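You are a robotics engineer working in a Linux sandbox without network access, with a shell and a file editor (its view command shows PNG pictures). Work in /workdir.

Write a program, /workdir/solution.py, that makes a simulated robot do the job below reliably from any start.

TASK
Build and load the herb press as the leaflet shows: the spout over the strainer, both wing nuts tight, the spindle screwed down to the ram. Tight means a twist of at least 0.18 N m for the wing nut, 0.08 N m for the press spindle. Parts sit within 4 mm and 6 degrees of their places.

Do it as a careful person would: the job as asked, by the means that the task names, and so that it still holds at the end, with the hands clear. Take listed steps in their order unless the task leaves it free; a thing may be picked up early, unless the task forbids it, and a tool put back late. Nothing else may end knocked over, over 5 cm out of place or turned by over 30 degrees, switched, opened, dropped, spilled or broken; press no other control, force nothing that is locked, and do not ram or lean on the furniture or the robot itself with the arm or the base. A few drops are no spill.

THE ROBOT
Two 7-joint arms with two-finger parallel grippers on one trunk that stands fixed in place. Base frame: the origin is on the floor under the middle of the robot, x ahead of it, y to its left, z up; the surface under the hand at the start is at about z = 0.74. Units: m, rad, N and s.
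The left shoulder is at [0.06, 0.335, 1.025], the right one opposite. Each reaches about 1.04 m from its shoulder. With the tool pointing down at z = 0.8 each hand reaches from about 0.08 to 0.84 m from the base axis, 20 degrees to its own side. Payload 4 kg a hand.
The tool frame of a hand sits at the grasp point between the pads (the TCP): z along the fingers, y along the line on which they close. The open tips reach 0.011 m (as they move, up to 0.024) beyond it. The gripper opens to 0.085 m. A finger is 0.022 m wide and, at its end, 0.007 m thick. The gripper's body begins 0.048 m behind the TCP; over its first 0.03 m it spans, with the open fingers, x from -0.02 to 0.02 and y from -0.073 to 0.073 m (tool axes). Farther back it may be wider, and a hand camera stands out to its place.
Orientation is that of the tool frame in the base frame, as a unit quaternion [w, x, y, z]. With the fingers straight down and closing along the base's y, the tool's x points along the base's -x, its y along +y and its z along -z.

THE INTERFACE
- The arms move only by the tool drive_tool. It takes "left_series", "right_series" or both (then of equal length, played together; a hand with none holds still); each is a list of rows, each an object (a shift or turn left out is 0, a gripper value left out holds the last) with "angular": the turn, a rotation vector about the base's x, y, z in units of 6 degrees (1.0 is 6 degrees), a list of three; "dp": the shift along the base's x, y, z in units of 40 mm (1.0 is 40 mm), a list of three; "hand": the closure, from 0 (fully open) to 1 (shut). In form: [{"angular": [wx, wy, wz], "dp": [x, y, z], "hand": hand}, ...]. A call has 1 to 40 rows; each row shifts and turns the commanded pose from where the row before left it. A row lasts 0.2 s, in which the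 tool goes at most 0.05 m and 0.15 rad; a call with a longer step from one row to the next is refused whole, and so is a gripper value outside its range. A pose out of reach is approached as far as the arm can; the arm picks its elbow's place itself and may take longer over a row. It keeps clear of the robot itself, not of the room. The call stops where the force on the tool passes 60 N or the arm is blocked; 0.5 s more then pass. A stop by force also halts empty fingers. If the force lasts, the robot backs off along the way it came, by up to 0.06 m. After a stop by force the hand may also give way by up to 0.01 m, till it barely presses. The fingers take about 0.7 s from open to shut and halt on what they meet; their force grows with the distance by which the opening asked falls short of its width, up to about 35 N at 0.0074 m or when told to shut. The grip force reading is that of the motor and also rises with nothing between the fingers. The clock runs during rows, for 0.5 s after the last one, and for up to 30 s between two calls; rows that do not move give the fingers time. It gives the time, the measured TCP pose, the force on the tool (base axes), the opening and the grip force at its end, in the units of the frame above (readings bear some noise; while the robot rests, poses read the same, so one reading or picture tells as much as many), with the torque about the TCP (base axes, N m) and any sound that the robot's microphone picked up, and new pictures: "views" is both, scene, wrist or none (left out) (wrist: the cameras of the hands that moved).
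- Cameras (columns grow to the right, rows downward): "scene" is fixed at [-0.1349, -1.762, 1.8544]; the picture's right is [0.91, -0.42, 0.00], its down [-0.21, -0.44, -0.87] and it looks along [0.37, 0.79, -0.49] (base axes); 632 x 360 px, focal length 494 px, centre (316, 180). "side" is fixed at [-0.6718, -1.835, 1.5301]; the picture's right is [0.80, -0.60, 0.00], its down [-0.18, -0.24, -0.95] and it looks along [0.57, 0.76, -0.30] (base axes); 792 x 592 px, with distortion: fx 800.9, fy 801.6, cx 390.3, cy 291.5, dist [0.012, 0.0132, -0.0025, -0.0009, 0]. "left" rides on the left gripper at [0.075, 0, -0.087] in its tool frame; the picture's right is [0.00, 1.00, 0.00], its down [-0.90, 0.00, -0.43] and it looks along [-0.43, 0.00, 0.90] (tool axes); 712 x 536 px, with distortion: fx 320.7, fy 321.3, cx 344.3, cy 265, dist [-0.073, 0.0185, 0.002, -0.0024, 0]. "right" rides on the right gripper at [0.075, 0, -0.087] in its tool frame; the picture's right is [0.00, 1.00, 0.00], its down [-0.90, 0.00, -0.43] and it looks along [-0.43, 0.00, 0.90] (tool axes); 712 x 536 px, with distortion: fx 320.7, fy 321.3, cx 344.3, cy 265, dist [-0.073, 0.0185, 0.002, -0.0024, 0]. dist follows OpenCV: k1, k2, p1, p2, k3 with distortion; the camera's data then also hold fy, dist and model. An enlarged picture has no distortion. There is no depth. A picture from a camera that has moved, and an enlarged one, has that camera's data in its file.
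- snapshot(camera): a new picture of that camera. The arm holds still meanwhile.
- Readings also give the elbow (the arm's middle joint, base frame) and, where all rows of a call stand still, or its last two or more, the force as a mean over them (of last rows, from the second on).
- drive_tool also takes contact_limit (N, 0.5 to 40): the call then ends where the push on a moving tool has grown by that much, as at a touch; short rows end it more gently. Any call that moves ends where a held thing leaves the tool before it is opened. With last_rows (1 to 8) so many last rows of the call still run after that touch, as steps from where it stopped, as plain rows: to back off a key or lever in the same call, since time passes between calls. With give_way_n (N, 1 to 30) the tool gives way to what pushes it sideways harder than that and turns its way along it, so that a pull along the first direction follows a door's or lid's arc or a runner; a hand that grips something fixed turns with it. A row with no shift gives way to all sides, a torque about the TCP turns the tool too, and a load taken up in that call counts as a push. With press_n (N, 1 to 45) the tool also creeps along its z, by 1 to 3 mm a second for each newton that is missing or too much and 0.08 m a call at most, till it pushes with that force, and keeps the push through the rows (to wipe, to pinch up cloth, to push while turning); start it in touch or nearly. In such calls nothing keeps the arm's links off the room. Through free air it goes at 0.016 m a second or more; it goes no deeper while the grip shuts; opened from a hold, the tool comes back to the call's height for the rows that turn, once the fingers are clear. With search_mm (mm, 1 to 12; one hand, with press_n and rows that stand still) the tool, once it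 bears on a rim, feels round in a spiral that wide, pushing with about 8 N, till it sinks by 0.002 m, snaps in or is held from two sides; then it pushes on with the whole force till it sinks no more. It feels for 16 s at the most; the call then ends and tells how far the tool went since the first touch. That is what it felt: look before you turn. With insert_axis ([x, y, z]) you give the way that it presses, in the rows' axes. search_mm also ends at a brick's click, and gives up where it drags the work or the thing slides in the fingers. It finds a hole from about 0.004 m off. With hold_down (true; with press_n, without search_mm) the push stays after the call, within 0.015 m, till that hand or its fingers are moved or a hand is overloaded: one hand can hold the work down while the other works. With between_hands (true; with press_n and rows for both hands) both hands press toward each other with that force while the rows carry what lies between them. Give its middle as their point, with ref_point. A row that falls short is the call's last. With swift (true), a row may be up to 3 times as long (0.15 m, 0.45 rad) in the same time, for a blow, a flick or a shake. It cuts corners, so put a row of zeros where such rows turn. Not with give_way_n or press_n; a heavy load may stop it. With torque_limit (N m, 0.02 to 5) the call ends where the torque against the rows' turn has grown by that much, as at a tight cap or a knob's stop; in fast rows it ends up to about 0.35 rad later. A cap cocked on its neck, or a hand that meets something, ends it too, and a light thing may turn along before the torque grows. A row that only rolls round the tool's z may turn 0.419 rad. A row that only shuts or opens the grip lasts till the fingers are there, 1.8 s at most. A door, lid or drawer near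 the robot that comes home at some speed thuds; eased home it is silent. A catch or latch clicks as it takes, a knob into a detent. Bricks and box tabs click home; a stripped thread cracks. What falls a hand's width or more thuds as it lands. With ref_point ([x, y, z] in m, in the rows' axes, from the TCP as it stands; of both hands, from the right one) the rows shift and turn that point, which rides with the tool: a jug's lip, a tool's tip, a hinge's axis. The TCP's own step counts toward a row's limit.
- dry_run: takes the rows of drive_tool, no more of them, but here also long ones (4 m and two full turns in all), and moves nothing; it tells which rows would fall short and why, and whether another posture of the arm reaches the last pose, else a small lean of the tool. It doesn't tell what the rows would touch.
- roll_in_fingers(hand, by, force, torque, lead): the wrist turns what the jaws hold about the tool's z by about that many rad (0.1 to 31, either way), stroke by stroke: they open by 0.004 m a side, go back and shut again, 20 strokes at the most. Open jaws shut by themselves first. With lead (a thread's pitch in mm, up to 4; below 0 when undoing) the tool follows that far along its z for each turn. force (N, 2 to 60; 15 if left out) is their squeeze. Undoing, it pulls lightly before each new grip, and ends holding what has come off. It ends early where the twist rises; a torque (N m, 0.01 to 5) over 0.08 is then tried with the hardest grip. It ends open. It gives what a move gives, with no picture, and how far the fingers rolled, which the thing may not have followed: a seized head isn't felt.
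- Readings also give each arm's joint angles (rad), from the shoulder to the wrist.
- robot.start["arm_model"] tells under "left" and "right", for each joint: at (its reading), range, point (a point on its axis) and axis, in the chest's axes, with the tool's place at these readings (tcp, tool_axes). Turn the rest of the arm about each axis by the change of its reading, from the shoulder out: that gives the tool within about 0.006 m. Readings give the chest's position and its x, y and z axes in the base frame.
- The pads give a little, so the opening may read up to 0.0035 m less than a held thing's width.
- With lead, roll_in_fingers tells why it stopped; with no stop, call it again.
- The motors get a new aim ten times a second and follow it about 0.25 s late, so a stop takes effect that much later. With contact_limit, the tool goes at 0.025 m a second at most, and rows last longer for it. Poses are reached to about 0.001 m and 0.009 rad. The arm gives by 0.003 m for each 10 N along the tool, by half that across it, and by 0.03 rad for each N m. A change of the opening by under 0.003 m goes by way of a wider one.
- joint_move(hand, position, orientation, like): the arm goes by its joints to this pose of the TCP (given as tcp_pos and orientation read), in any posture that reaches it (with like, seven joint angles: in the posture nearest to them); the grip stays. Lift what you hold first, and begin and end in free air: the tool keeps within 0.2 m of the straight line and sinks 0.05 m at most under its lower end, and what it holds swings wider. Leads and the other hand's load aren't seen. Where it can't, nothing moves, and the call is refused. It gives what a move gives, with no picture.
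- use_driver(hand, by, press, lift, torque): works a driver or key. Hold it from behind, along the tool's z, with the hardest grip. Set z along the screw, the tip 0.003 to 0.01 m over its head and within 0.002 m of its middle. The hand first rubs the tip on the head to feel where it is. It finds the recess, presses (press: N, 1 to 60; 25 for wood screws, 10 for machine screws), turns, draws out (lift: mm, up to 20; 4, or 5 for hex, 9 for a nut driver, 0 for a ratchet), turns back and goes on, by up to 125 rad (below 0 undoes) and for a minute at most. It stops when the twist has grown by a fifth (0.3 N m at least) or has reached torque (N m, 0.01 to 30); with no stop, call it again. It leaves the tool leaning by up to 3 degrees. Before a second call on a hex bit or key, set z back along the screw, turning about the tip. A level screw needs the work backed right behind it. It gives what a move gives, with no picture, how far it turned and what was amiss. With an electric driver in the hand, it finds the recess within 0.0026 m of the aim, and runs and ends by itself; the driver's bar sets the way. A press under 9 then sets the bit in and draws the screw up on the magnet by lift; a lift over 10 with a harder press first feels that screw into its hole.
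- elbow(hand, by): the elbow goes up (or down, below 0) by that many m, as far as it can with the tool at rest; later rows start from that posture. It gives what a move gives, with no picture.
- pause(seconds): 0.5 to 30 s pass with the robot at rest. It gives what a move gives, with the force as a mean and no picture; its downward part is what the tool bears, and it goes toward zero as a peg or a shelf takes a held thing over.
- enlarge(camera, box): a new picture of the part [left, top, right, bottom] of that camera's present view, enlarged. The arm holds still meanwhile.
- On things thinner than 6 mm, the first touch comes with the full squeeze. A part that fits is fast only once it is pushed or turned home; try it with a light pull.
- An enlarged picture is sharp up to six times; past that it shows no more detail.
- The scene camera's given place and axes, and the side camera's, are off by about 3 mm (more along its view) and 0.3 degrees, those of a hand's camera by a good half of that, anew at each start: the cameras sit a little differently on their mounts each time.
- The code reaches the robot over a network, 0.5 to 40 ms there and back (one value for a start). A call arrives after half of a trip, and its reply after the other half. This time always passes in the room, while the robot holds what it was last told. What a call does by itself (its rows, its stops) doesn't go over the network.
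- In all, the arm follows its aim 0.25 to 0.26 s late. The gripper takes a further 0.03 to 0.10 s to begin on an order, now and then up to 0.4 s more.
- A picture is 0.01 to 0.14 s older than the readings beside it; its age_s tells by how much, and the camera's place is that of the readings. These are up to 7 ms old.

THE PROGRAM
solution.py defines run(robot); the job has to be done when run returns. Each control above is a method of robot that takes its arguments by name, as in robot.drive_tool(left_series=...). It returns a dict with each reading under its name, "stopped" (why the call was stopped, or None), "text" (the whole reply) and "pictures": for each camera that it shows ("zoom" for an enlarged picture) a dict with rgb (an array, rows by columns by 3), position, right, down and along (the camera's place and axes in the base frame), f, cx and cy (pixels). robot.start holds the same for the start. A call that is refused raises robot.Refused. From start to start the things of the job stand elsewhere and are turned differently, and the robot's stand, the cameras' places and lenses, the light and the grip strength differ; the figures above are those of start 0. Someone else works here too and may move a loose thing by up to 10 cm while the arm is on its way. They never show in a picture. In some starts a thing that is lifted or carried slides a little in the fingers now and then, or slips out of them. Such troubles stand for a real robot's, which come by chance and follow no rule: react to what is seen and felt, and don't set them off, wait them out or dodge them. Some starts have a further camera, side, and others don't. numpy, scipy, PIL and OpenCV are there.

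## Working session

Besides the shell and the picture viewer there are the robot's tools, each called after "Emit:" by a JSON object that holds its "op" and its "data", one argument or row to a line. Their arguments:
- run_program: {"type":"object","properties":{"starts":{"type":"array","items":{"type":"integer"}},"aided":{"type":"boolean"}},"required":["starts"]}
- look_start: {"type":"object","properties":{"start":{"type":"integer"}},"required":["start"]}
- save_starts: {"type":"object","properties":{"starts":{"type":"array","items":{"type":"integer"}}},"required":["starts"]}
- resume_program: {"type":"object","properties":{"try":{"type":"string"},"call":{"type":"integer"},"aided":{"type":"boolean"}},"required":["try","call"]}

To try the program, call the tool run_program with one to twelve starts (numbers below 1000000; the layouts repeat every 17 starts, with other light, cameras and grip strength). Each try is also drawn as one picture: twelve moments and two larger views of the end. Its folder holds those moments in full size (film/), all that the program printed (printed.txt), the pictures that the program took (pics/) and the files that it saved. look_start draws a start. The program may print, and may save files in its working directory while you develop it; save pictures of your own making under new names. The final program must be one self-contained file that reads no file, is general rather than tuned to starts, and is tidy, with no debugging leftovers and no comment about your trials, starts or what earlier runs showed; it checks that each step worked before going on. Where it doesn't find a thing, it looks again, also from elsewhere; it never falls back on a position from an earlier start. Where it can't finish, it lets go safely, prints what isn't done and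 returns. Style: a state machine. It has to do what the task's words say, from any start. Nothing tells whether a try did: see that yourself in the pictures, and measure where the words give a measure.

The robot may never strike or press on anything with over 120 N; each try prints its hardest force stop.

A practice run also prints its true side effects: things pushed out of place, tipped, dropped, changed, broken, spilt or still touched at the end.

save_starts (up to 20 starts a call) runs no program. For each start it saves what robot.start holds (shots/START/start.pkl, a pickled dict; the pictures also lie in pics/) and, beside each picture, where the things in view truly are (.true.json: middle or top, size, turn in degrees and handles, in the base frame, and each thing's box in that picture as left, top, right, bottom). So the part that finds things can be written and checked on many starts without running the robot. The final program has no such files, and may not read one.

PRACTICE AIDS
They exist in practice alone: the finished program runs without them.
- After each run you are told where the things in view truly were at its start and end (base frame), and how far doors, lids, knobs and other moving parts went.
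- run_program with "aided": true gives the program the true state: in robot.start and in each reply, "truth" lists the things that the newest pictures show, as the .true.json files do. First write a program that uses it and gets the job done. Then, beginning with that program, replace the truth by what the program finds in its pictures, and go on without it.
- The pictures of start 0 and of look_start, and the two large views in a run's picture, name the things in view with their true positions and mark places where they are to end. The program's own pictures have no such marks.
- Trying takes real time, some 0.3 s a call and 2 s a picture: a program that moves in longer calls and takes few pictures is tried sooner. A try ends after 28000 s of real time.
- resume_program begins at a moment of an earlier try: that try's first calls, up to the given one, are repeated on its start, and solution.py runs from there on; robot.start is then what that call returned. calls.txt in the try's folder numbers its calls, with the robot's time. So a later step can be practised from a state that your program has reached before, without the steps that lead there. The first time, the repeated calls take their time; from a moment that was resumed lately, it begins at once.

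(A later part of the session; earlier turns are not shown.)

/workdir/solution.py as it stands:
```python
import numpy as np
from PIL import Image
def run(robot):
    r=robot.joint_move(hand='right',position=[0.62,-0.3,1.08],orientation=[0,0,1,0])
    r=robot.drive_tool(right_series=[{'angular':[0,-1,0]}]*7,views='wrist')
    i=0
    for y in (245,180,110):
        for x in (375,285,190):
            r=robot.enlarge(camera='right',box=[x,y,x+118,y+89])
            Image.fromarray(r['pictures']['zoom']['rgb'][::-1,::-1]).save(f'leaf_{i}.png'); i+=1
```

View /workdir/view/leaf_row0.png

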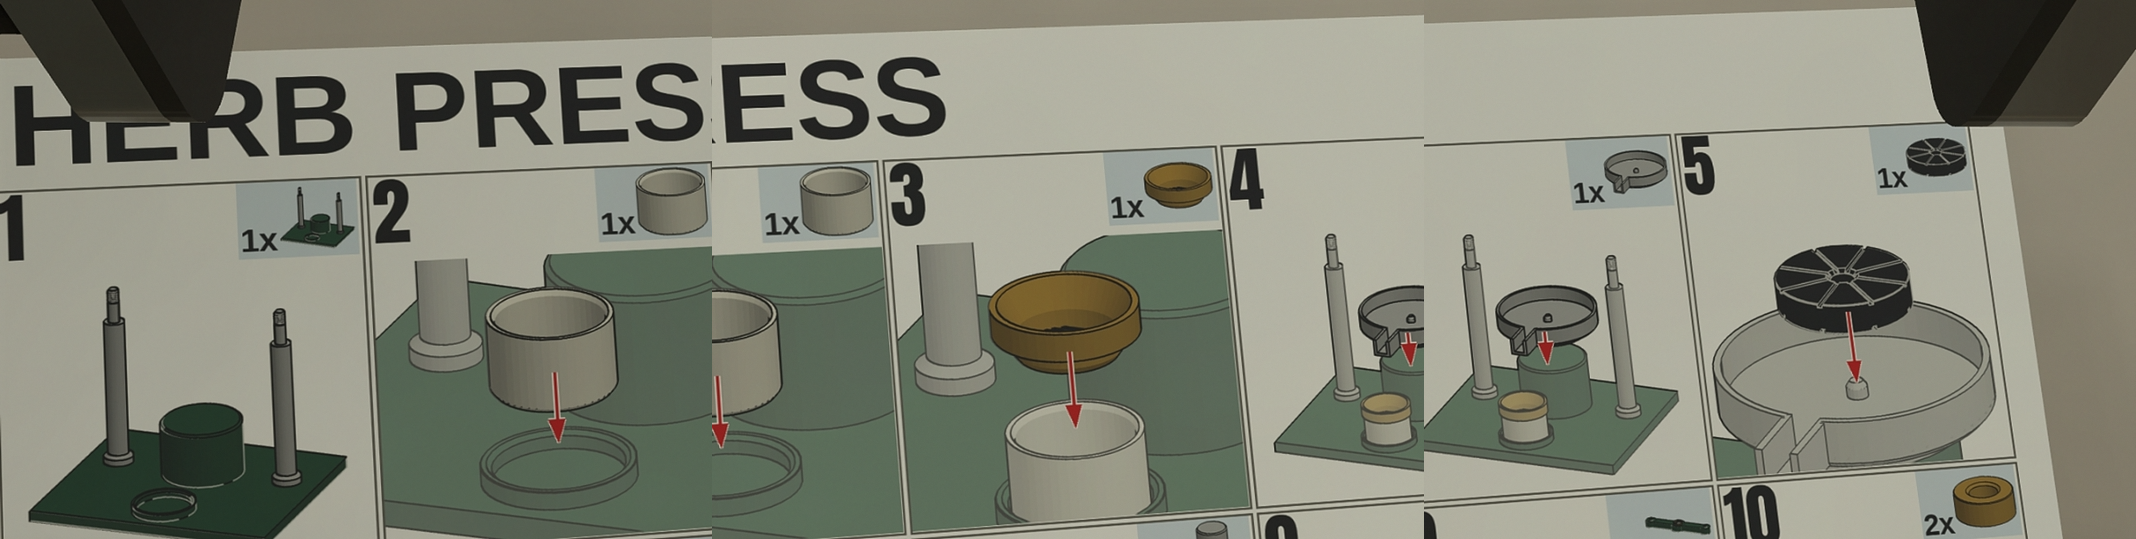

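View /workdir/view/leaf_row1.png

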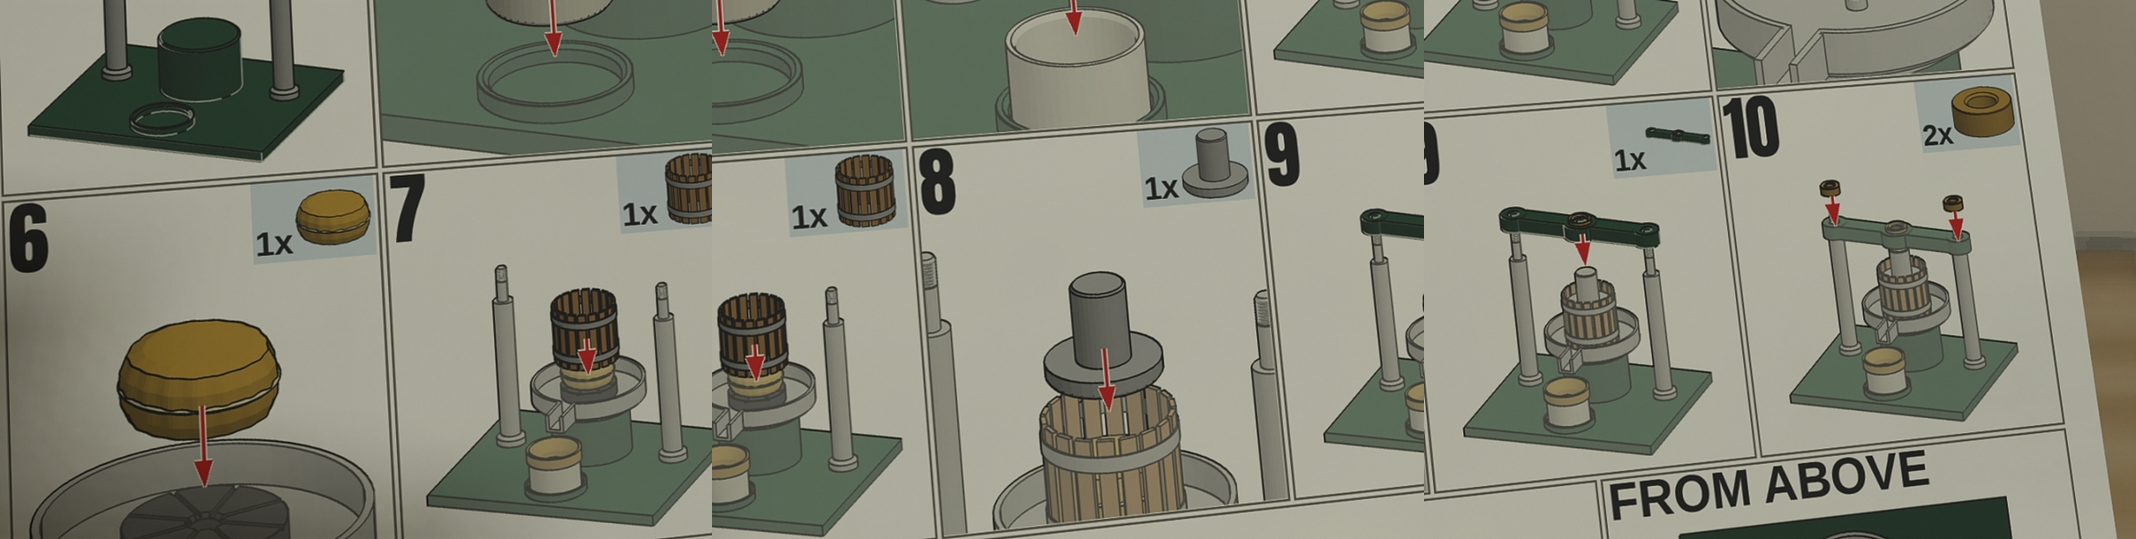

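View /workdir/view/leaf_row2.png

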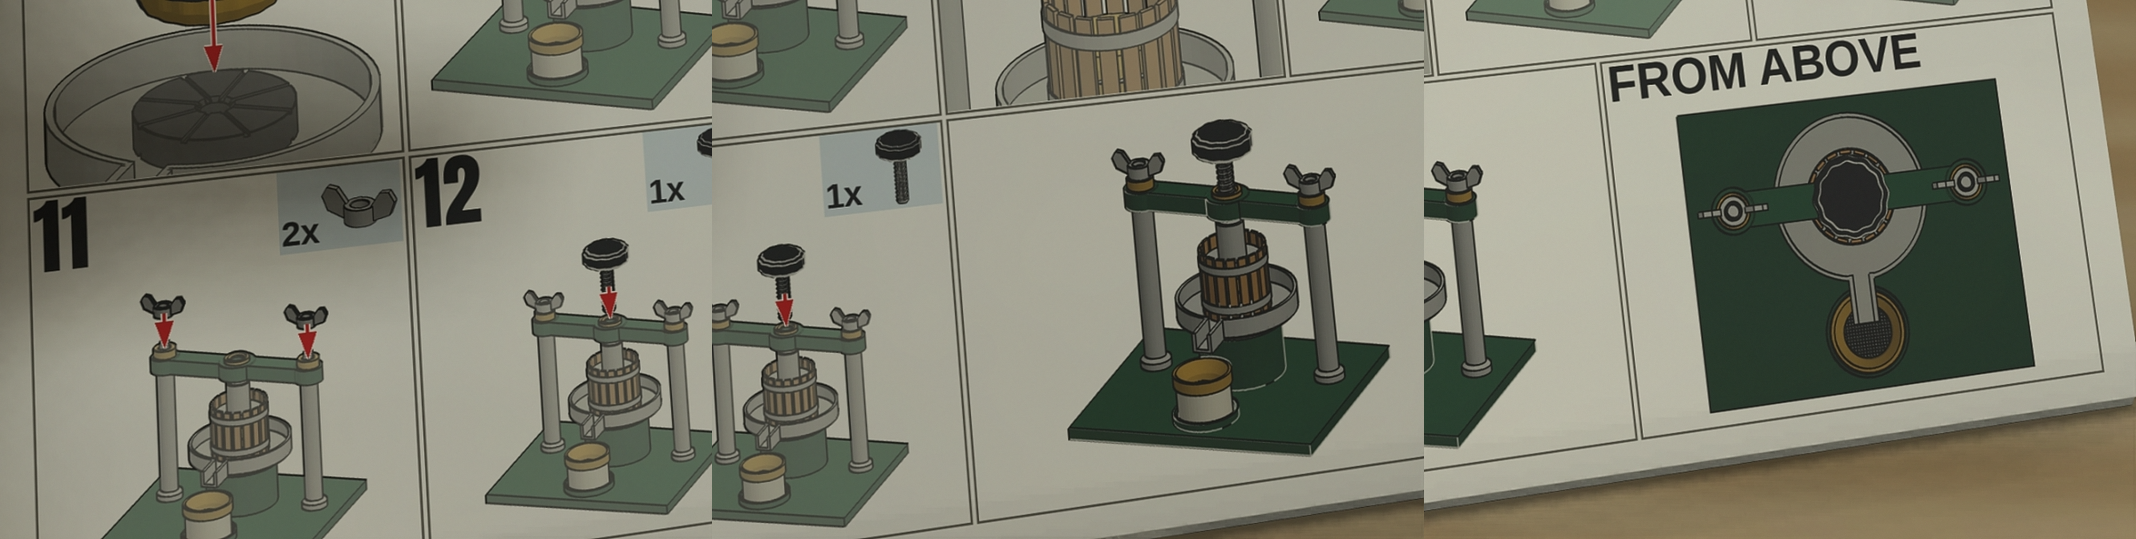

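View /workdir/view/starts_1.png

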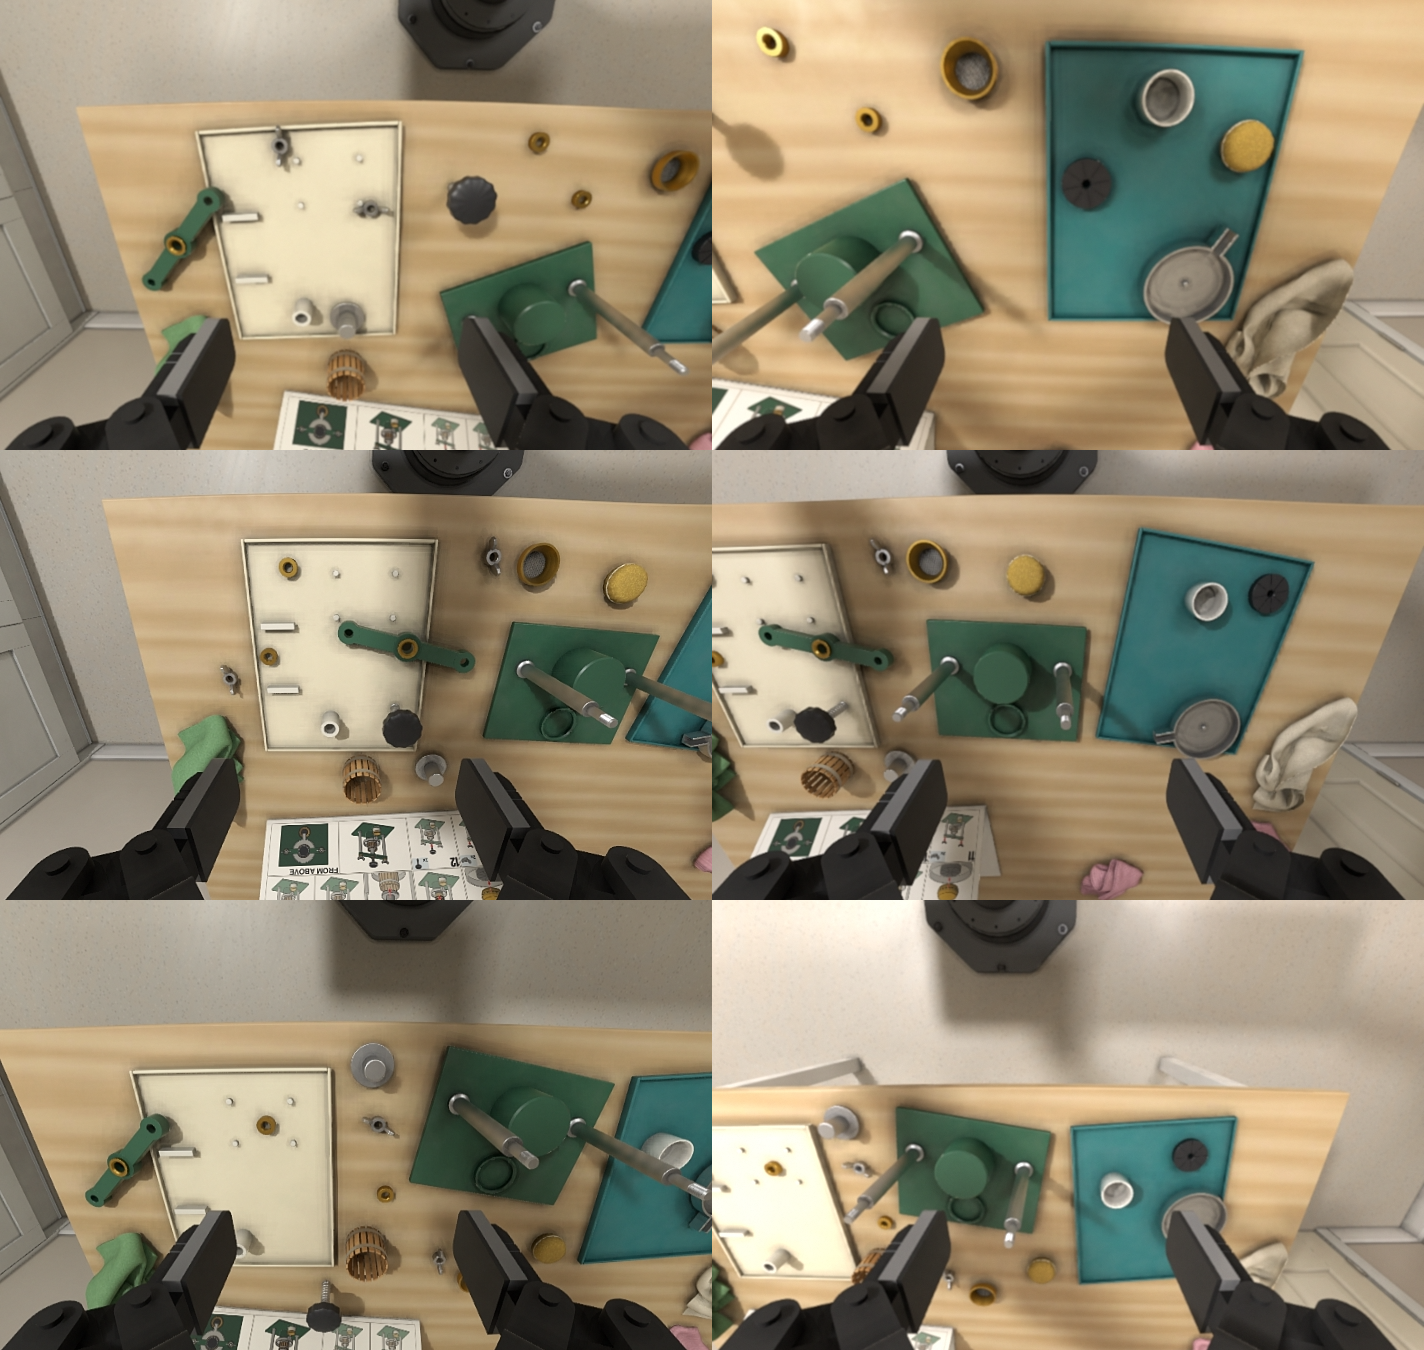

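View /workdir/view/starts_2.png

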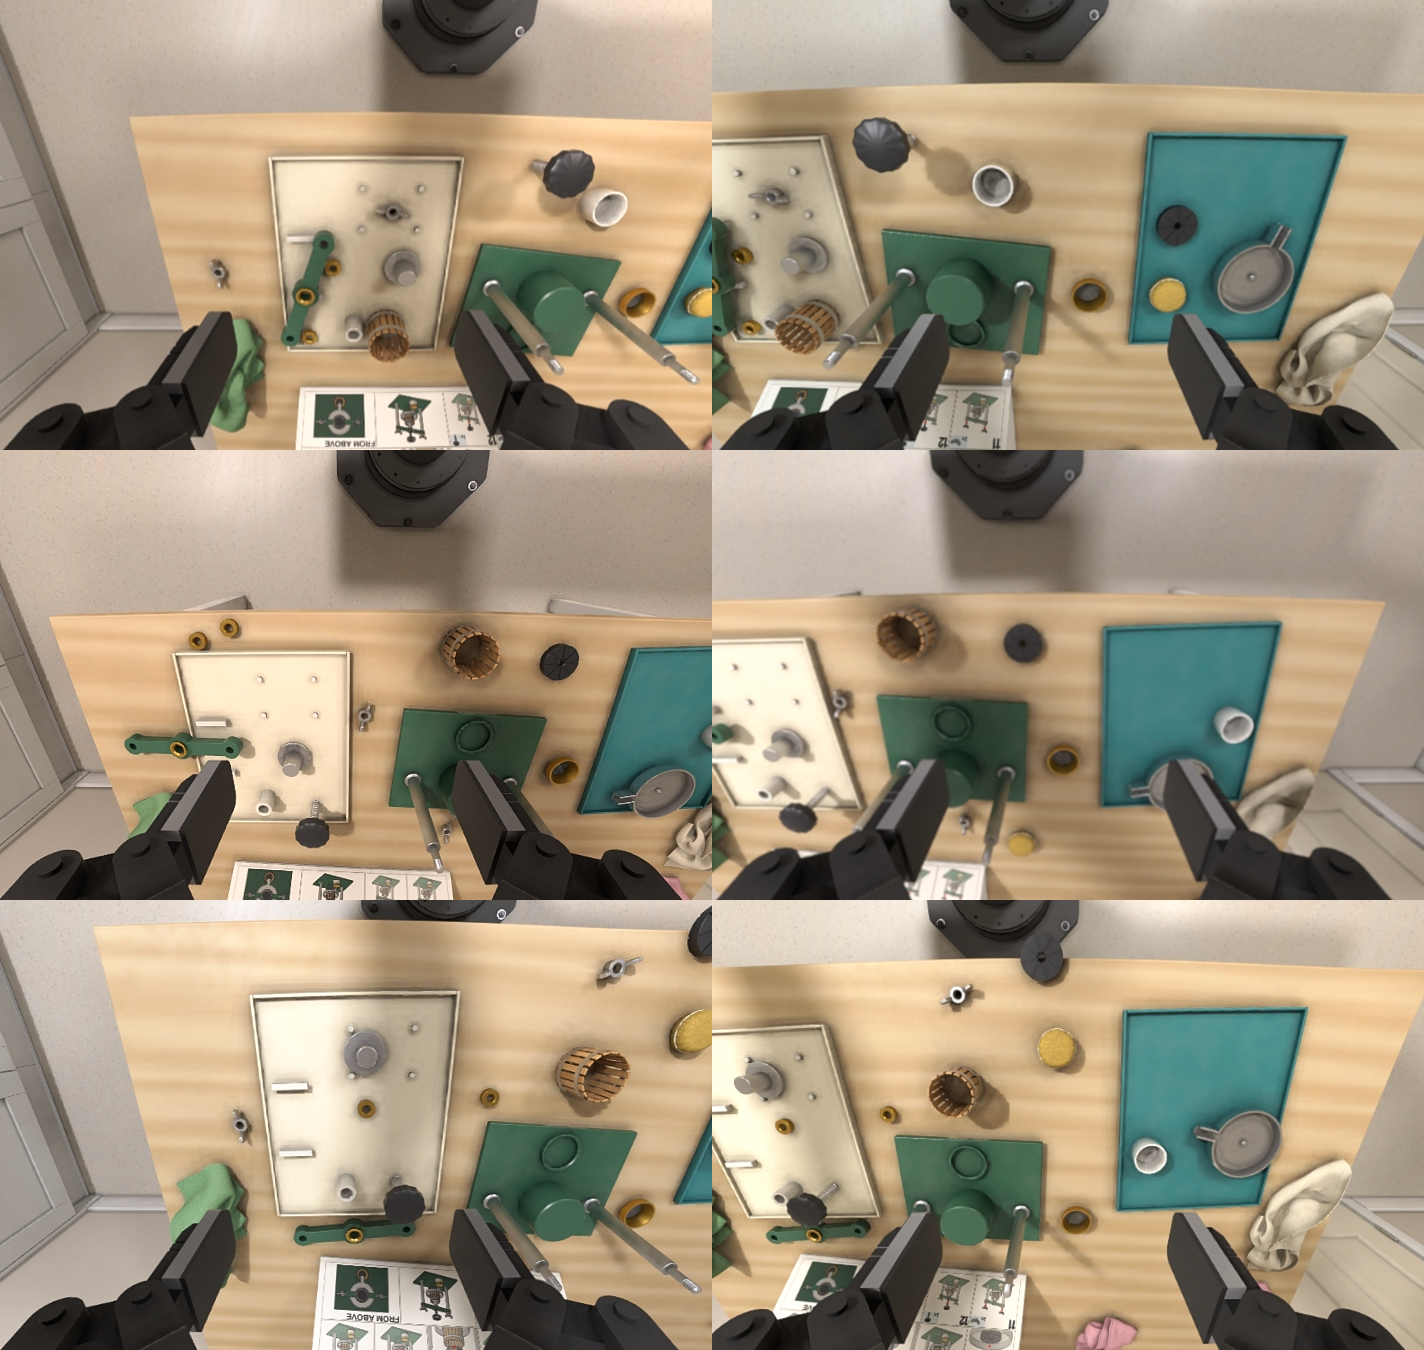

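View /workdir/view/starts_3.png

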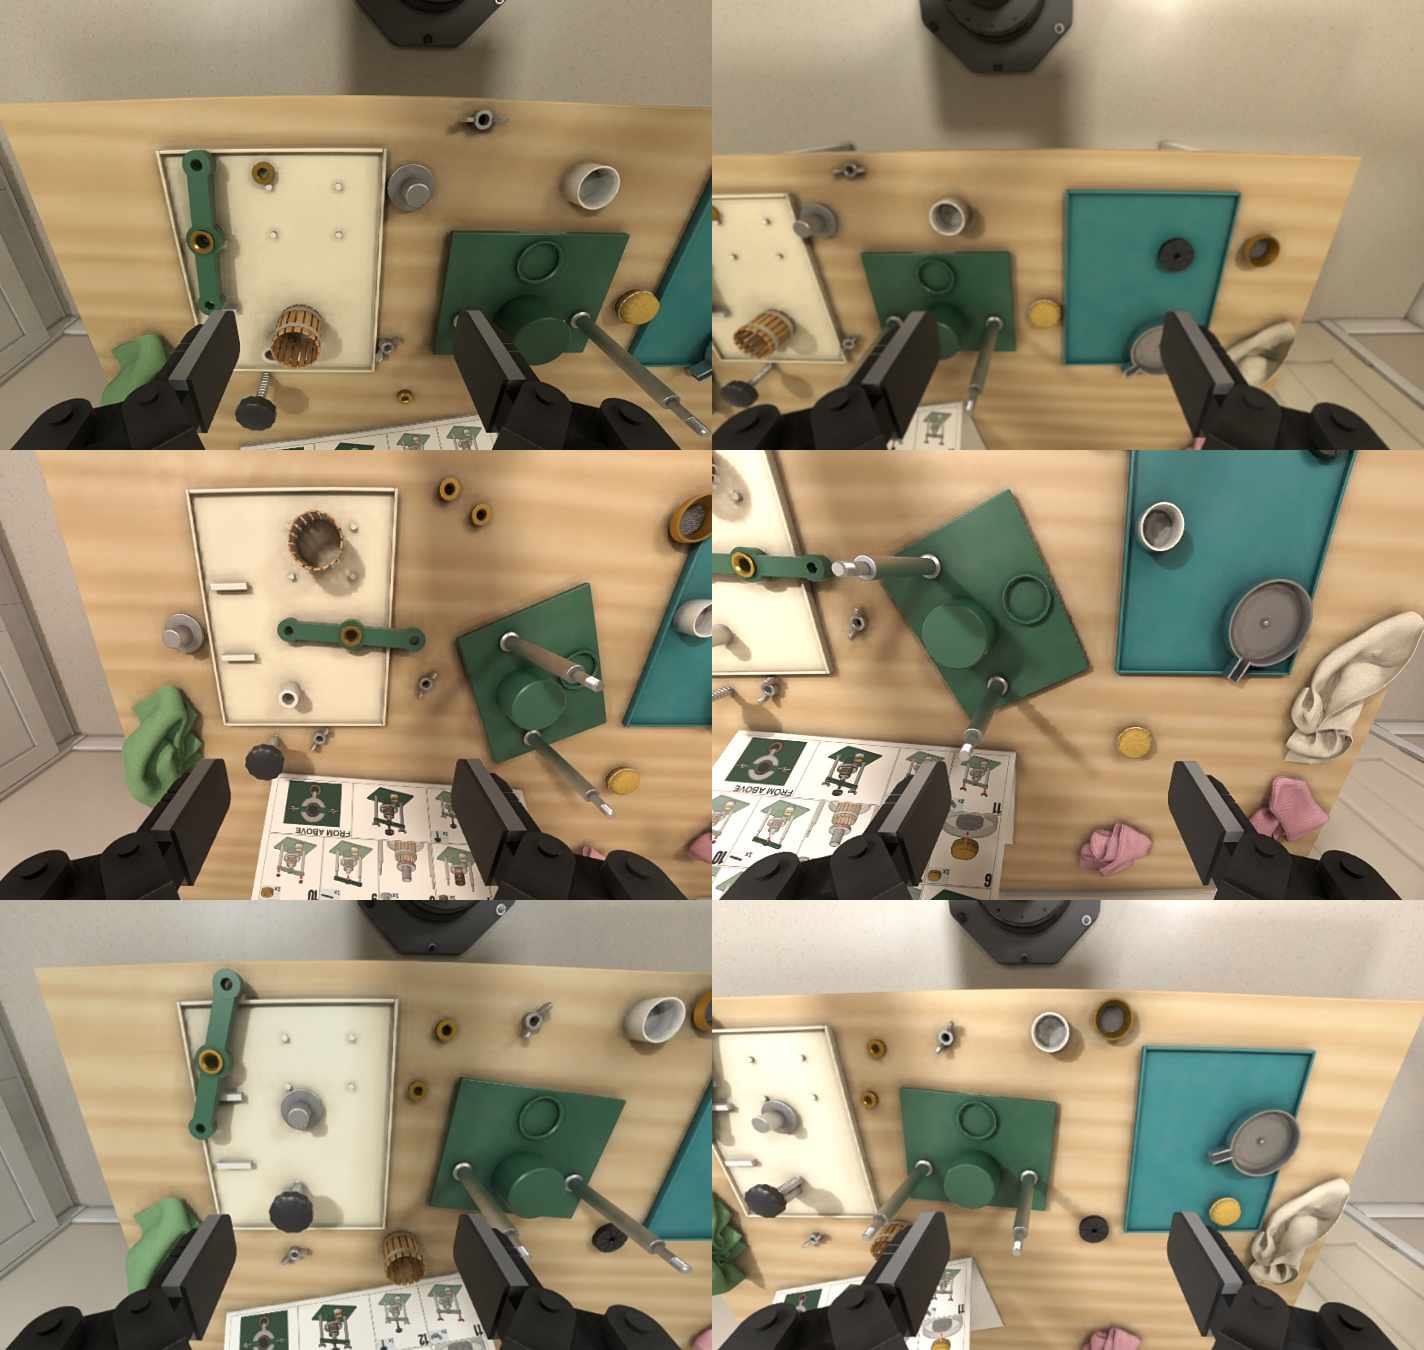

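View /workdir/view/starts_4.png

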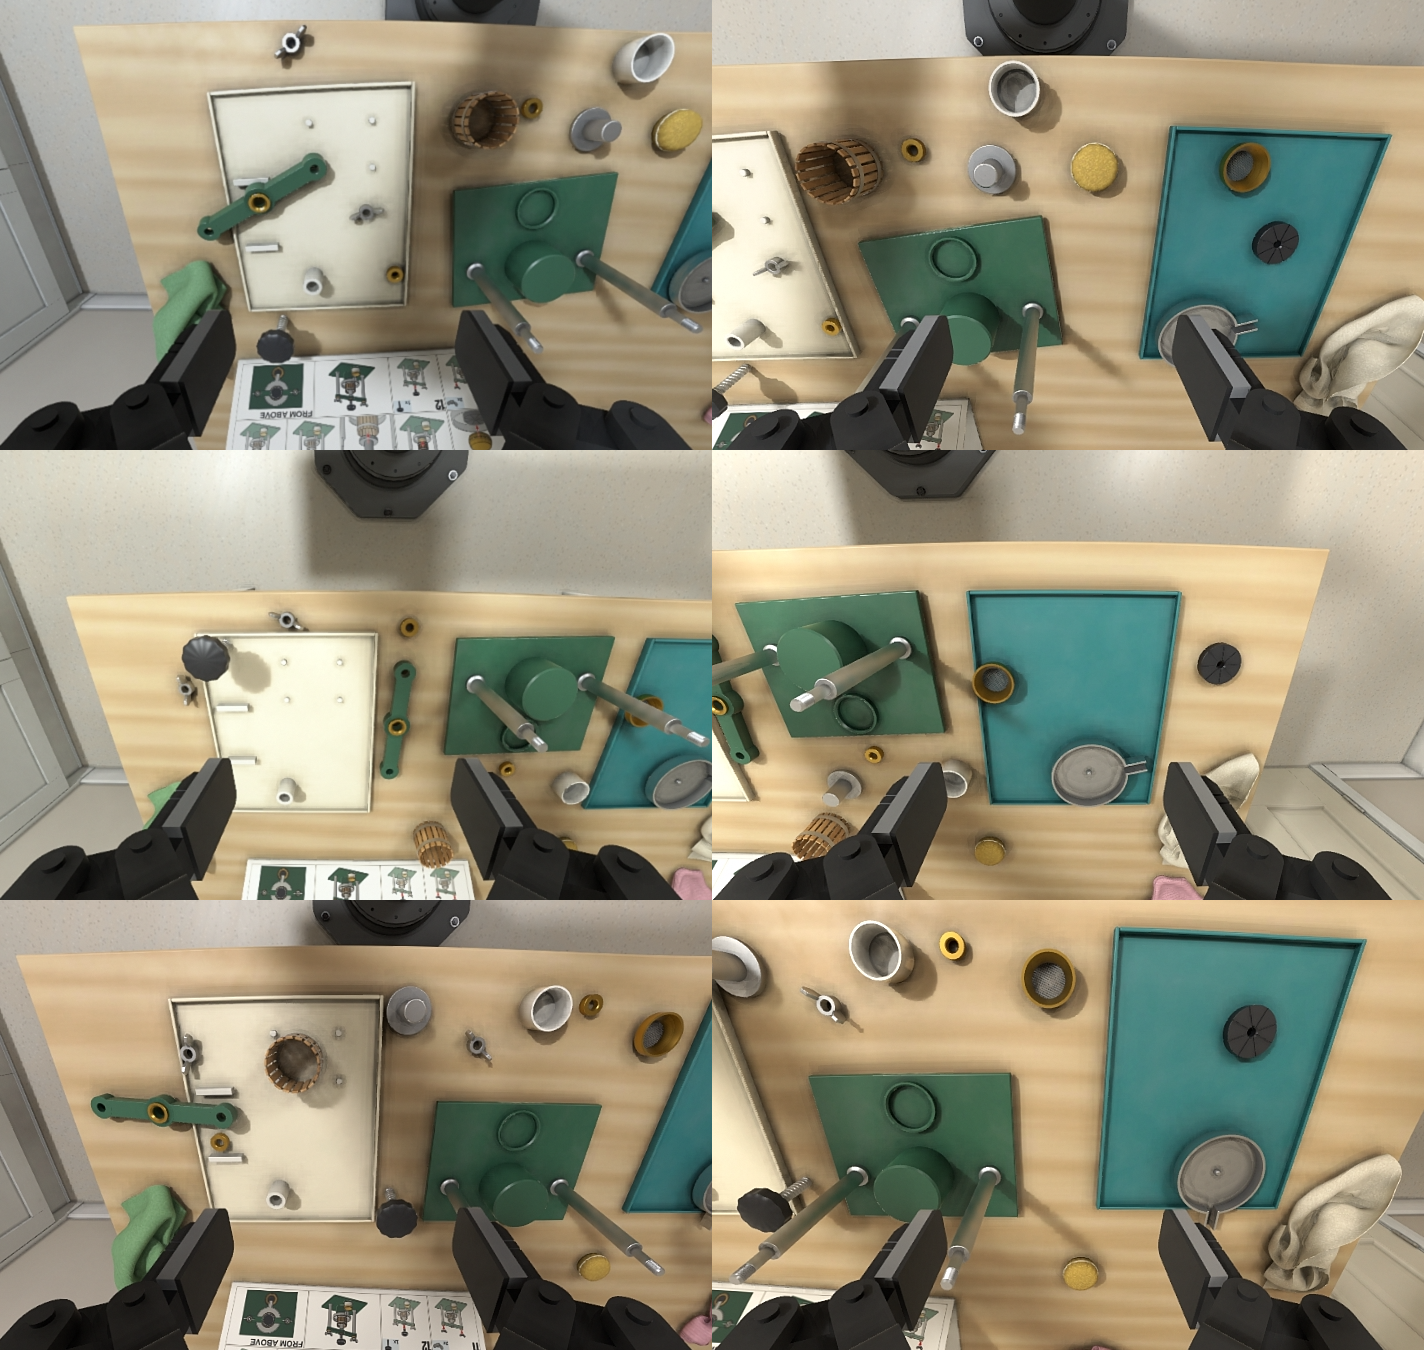

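View /workdir/view/starts_5.png

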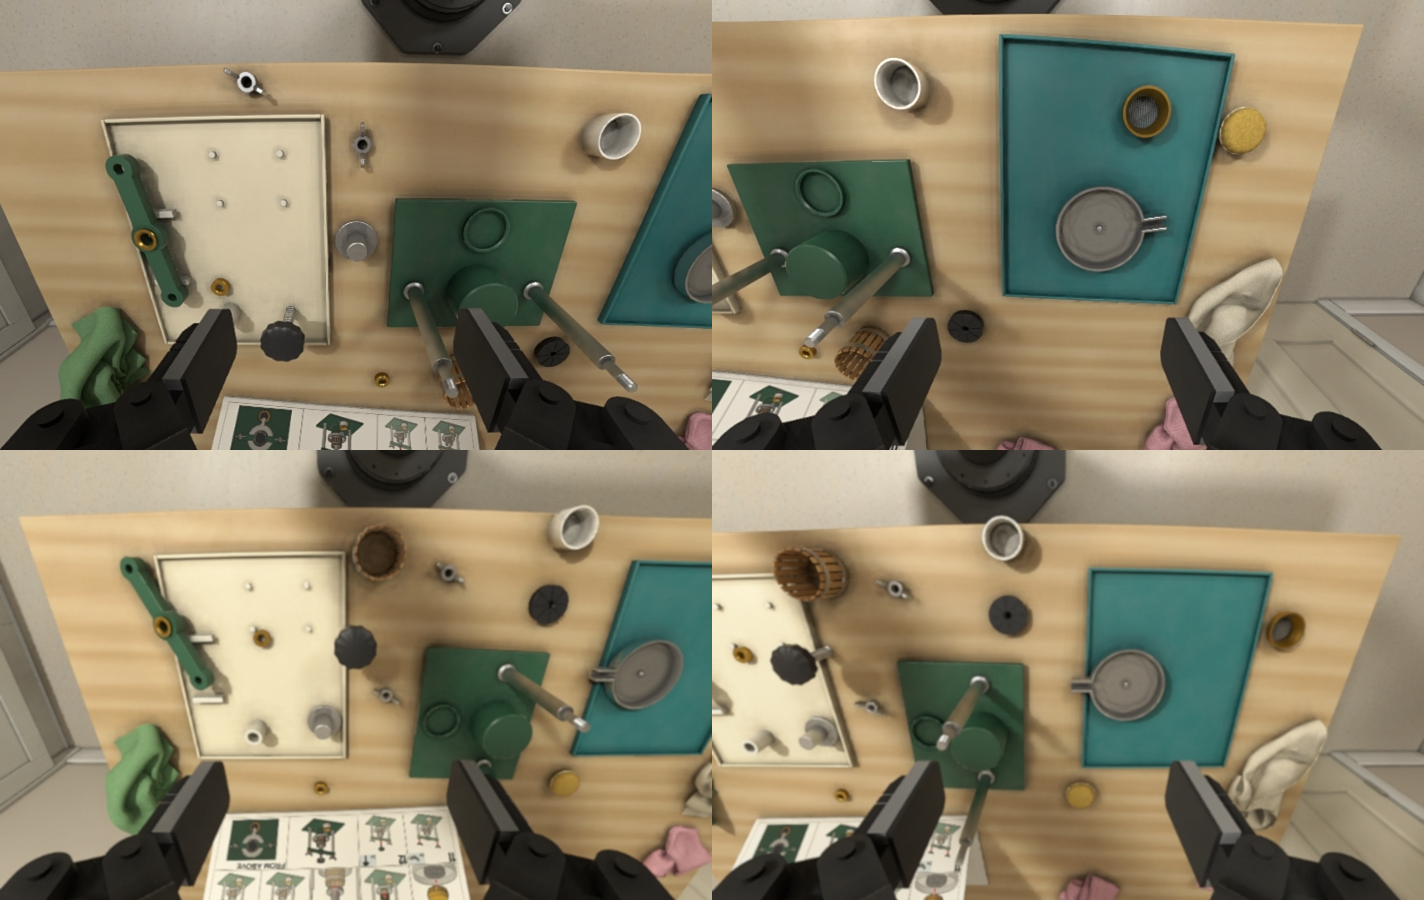

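```bash
cd /workdir; mkdir -p dev; cat > dev/mini.py <<'E'
import numpy as np, pickle, math
from scipy.spatial.transform import Rotation as Rot
R0=np.diag([-1.,1,-1])
CAM_P=np.array([0.075,0,-0.087])
def Rz(a): return Rot.from_rotvec([0,0,a]).as_matrix()
def Ry(a): return Rot.from_rotvec([0,a,0]).as_matrix()
def Rx(a): return Rot.from_rotvec([a,0,0]).as_matrix()
class Arm:
    def __init__(s,robot,hand):
        s.r=robot; s.h=hand; s.take(robot.start)
    def take(s,r):
        s.last=r
        s.p=np.array(r[s.h+'_tcp_pos']); q=r[s.h+'_orientation']
        s.R=Rot.from_quat([q[1],q[2],q[3],q[0]]).as_matrix()
        s.q=r[s.h+'_joint angles']; s.gap=r[s.h+'_finger_gap']; s.F=np.array(r[s.h+'_ft_force']); s.M=np.array(r[s.h+'_moment'])
        return r
    def yaw(s):
        y=s.R[:,1]; return math.atan2(-y[0],y[1])
    def drive(s,rows,**k):
        return s.take(s.r.drive_tool(**{s.h+'_series':rows},**k))
    def go(s,p=None,R=None,step=0.04,turn=None,hand=None,**k):
        p=s.p if p is None else np.array(p,float); R=s.R if R is None else R
        w=Rot.from_matrix(R@s.R.T).as_rotvec() if turn is None else np.array([0,0,turn])
        d=p-s.p
        n=max(1,math.ceil(np.linalg.norm(d)/step),math.ceil(np.linalg.norm(w)/0.14))
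        row={'dp':list(d/n/0.04),'angular':list(w/n/math.radians(6))}
        if hand is not None: row['hand']=hand
        while n>0:
            r=s.drive([row]*min(n,40),**k); n-=40
            if r['stopped']: print('STOP',r['stopped']); break
        return r
    def zoom(s,pt,rad):
        a=math.asin(0.43); 
        c=s.p+s.R@CAM_P; al=s.R@np.array([-math.sin(a),0,math.cos(a)]); rt=s.R[:,1]; dn=np.cross(al,rt)
        v=np.array(pt)-c; z=v@al; cam=s.r.start['pictures'][s.h]
        x,y=v@rt/z,v@dn/z; k=1+cam['dist'][0]*(x*x+y*y)
        u=cam['cx']+cam['f']*x*k; w=cam['cy']+cam['f']*y*k; h=max(45,cam['f']*rad/z)
        H,W=cam['rgb'].shape[:2]
        box=[int(max(0,u-h*W/H)),int(max(0,w-h)),int(min(W,u+h*W/H)),int(min(H,w+h))]
        return s.r.enlarge(camera=s.h,box=box)['pictures']['zoom']
def brief(r):
    return '; '.join(l for l in r['text'].split('\n') if not any(k in l for k in('chest','elbow')))
E
cat > dev/t1.py <<'E'
def run(robot):
    T={}
    for t in robot.start['truth']:
        T.setdefault(t['name'],[]).append(t)
    print(robot.start['truth'][:2], [m for m in dir(robot) if m[0]!='_'])
    out=[]
    L,Rr=Arm(robot,'left'),Arm(robot,'right')
    def shoot(A,name,pt,rad,tilt,dist,yaw=0):
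        R=Rz(yaw)@Ry(-math.radians(tilt))@R0
        a=math.asin(0.43); al=R@np.array([-math.sin(a),0,math.cos(a)])
        p=np.array(pt)-al*dist-R@CAM_P
        A.go([A.p[0],A.p[1],max(A.p[2],1.0)])
        A.go([p[0],p[1],max(1.0,p[2])],R)
        A.go(p,R)
        z=A.zoom(pt,rad)
        out.append((name,tilt,z,A.p.copy(),A.R.copy()))
        print(name,tilt,p-A.p,A.q)
    for A,names in ((Rr,['press ram','press beam','brass collar','wing nut','press spindle','stave basket']),(L,['oil cup','brass strainer','drip pan','drain disc','herb bag'])):
        if A is Rr: L.go([0.45,0.4,1.1])
        else: Rr.go([Rr.p[0],Rr.p[1],1.1]); Rr.go([0.45,-0.4,1.1],R0)
        for n in names:
            t=T[n][0]
            rad=max(t['size'][0],t['size'][2])*0.62
            shoot(A,n,t['centre'],rad,-20,0.25)
            shoot(A,n,t['centre'],rad,25,0.3)
    pickle.dump(out,open('views.pkl','wb'))
E
cat dev/mini.py dev/t1.py > solution.py
```

```text
(no output)
```

Emit:
{"op": "run_program", "data": {
  "starts": [14],
  "aided": true
}}

```text
start 14: the program ran to its end; ended at 114 s after 91 calls; force stops 0; side effects: none; picture: runs/004_start14/film.png
truly, at the start (base frame, m): press frame middle [0.555, 0.088, 0.833], turned -90.0 degrees; oil cup middle [0.355, 0.088, 0.755], turned 4.0 degrees; brass strainer middle [0.378, 0.239, 0.749], turned -114.0 degrees; drip pan middle [0.591, 0.439, 0.757], turned 91.0 degrees; drain disc middle [0.421, 0.444, 0.75], turned 64.0 degrees; herb bag middle [0.741, 0.281, 0.752], turned 2.0 degrees; stave basket middle [0.414, -0.193, 0.772], turned 13.0 degrees; press ram middle [0.361, -0.065, 0.761], turned -108.0 degrees; press beam middle [0.472, -0.366, 0.759], turned 86.0 degrees; brass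 collar middle [0.349, 0.15, 0.744], turned -19.0 degrees; brass collar middle [0.518, -0.303, 0.749], turned 134.0 degrees; wing nut middle [0.397, 0.018, 0.75], turned 45.0 degrees; wing nut middle [0.405, -0.321, 0.755], turned 165.0 degrees; press spindle middle [0.599, -0.074, 0.779], turned 15.0 degrees; teal parts tray middle [0.485, 0.418, 0.746], turned -90.0 degrees; cream parts tray middle [0.495, -0.215, 0.76], turned -90.0 degrees
truly, at the end (base frame, m): press frame middle [0.555, 0.088, 0.833], turned -90.0 degrees; oil cup middle [0.355, 0.088, 0.755], turned 4.0 degrees; brass strainer middle [0.378, 0.239, 0.749], turned -114.0 degrees; drip pan middle [0.591, 0.439, 0.757], turned 91.0 degrees; drain disc middle [0.421, 0.444, 0.75], turned 64.0 degrees; herb bag middle [0.741, 0.281, 0.752], turned 2.0 degrees; stave basket middle [0.414, -0.193, 0.772], turned 13.0 degrees; press ram middle [0.361, -0.065, 0.761], turned -108.0 degrees; press beam middle [0.472, -0.366, 0.759], turned 86.0 degrees; brass collar middle [0.349, 0.15, 0.744], turned -19.0 degrees; brass collar middle [0.518, -0.303, 0.749], turned 134.0 degrees; wing nut middle [0.397, 0.018, 0.75], turned 45.0 degrees; wing nut middle [0.405, -0.321, 0.755], turned 165.0 degrees; press spindle middle [0.599, -0.074, 0.779], turned 15.0 degrees; teal parts tray middle [0.485, 0.418, 0.746], turned -90.0 degrees; cream muslin middle [0.68, 0.604, 0.757]
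name': 'oil cup', 'centre': [0.355, 0.088, 0.755], 'size': [0.046, 0.046, 0.03], 'yaw': 4.0, 'tilt': 0, 'foot_top_z': [0.74, 0.77]}] ['Refused', 'start']
press ram -20 [-0.00209935 -0.0009      0.00045781] [0.168, 0.717, -0.658, 1.534, 0.183, 1.281, 2.313]
press ram 25 [ 4.61575753e-04 -4.00000000e-04  2.09170895e-06] [0.731, 0.297, -0.813, 2.285, 0.915, 0.871, 0.937]
press beam -20 [0.00030065 0.0014     0.00155781] [-0.379, 0.759, -0.553, 1.41, 0.333, 1.431, 2.923]
press beam 25 [-0.00103842  0.0006     -0.01119791] [-1.772, 0.326, -1.775, 2.529, 0.911, 0.372, 2.388]
brass collar -20 [ 0.00030065 -0.0011     -0.00144219] [-2.051, -0.998, -2.443, 0.96, -0.761, 1.658, 2.627]
brass collar 25 [-3.84242466e-05 -4.00000000e-04  1.20209171e-03] [-1.518, -0.627, -2.883, 1.648, 0.382, 0.859, 1.471]
wing nut -20 [-0.00179935  0.0004     -0.00144219] [-2.346, -0.808, -2.754, 1.243, -0.44, 1.477, 2.78]
wing nut 25 [-3.84242466e-05  0.00000000e+00  1.60209171e-03] [-1.304, -0.475, -2.395, 2.051, 0.164, 0.564, 1.833]
press spindle -20 [6.53725503e-07 0.00000000e+00 1.45780749e-03] [-2.794, -1.237, -2.948, 0.176, -0.314, 2.058, 2.789]
press spindle 25 [-0.00043842  0.001      -0.00149791] [-1.958, -0.436, -2.459, 1.941, -0.049, 0.485, 2.58]
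stave basket -20 [-0.00109935 -0.0006     -0.00074219] [-2.749, -0.599, -2.889, 1.548, -0.195, 1.365, 3.058]
stave basket 25 [ 0.00116158 -0.0008      0.00090209] [-1.85, 0.049, -2.695, 2.531, 0.792, 0.49, 1.62]
oil cup -20 [ 0.00240065  0.0023     -0.00144219] [0.03, 0.75, -0.85, 1.611, 0.305, 1.267, 2.215]
oil cup 25 [-0.00073842  0.0002     -0.00019791] [0.628, 0.291, -0.93, 2.356, 0.955, 0.864, 0.871]
brass strainer -20 [-0.00179935 -0.0003      0.00205781] [-0.016, 0.567, -0.323, 1.742, 0.082, 1.197, 2.813]
brass strainer 25 [ 0.00136158  0.001      -0.06239791] [-0.337, -0.569, -0.639, 2.529, -0.333, 0.686, 3.067]
drip pan -20 [-0.00099935  0.0023      0.00085781] [-0.4, 1.133, -0.869, 0.737, 0.719, 1.843, 2.995]
drip pan 25 [-3.84242466e-05 -1.20000000e-03 -8.97908291e-04] [-1.312, 0.661, -1.351, 2.215, 1.223, 0.611, 2.304]
drain disc -20 [-0.00129935  0.0004      0.00085781] [-0.84, 0.963, -1.187, 1.555, 0.757, 1.58, 2.676]
drain disc 25 [-0.00213842 -0.0023     -0.02439791] [-2.253, 0.508, -1.862, 2.525, 0.716, 0.463, 2.991]
herb bag -20 [ 0.08110065 -0.0295     -0.09634219] [-0.007, 1.136, -0.476, 0.18, 0.431, 2.053, 3.06]
herb bag 25 [-0.00023842  0.          0.00010209] [-0.323, 0.593, -0.637, 1.817, 0.86, 0.536, 2.299]
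```

```bash
cd /workdir; d=$(ls -d runs/* | tail -1); ls $d
```

```text
calls.txt
film
film.png
pics
printed.txt
solution.py
views.pkl
```

```bash
cd /workdir; python3 - <<'E'
import pickle, numpy as np, cv2
v=pickle.load(open('runs/004_start14/views.pkl','rb'))
def tile(ims,n,sz=(475,358)):
    ims=[cv2.resize(i,sz,interpolation=cv2.INTER_AREA) for i in ims]
    while len(ims)%n: ims.append(ims[0]*0)
    return np.vstack([np.hstack(ims[i:i+n]) for i in range(0,len(ims),n)])
cv2.imwrite('view/a.png',tile([x[2]['rgb'] for x in v[:12]],4)[:,:,::-1])
cv2.imwrite('view/b.png',tile([x[2]['rgb'] for x in v[12:]],4)[:,:,::-1])
E
```

```text
(no output)
```

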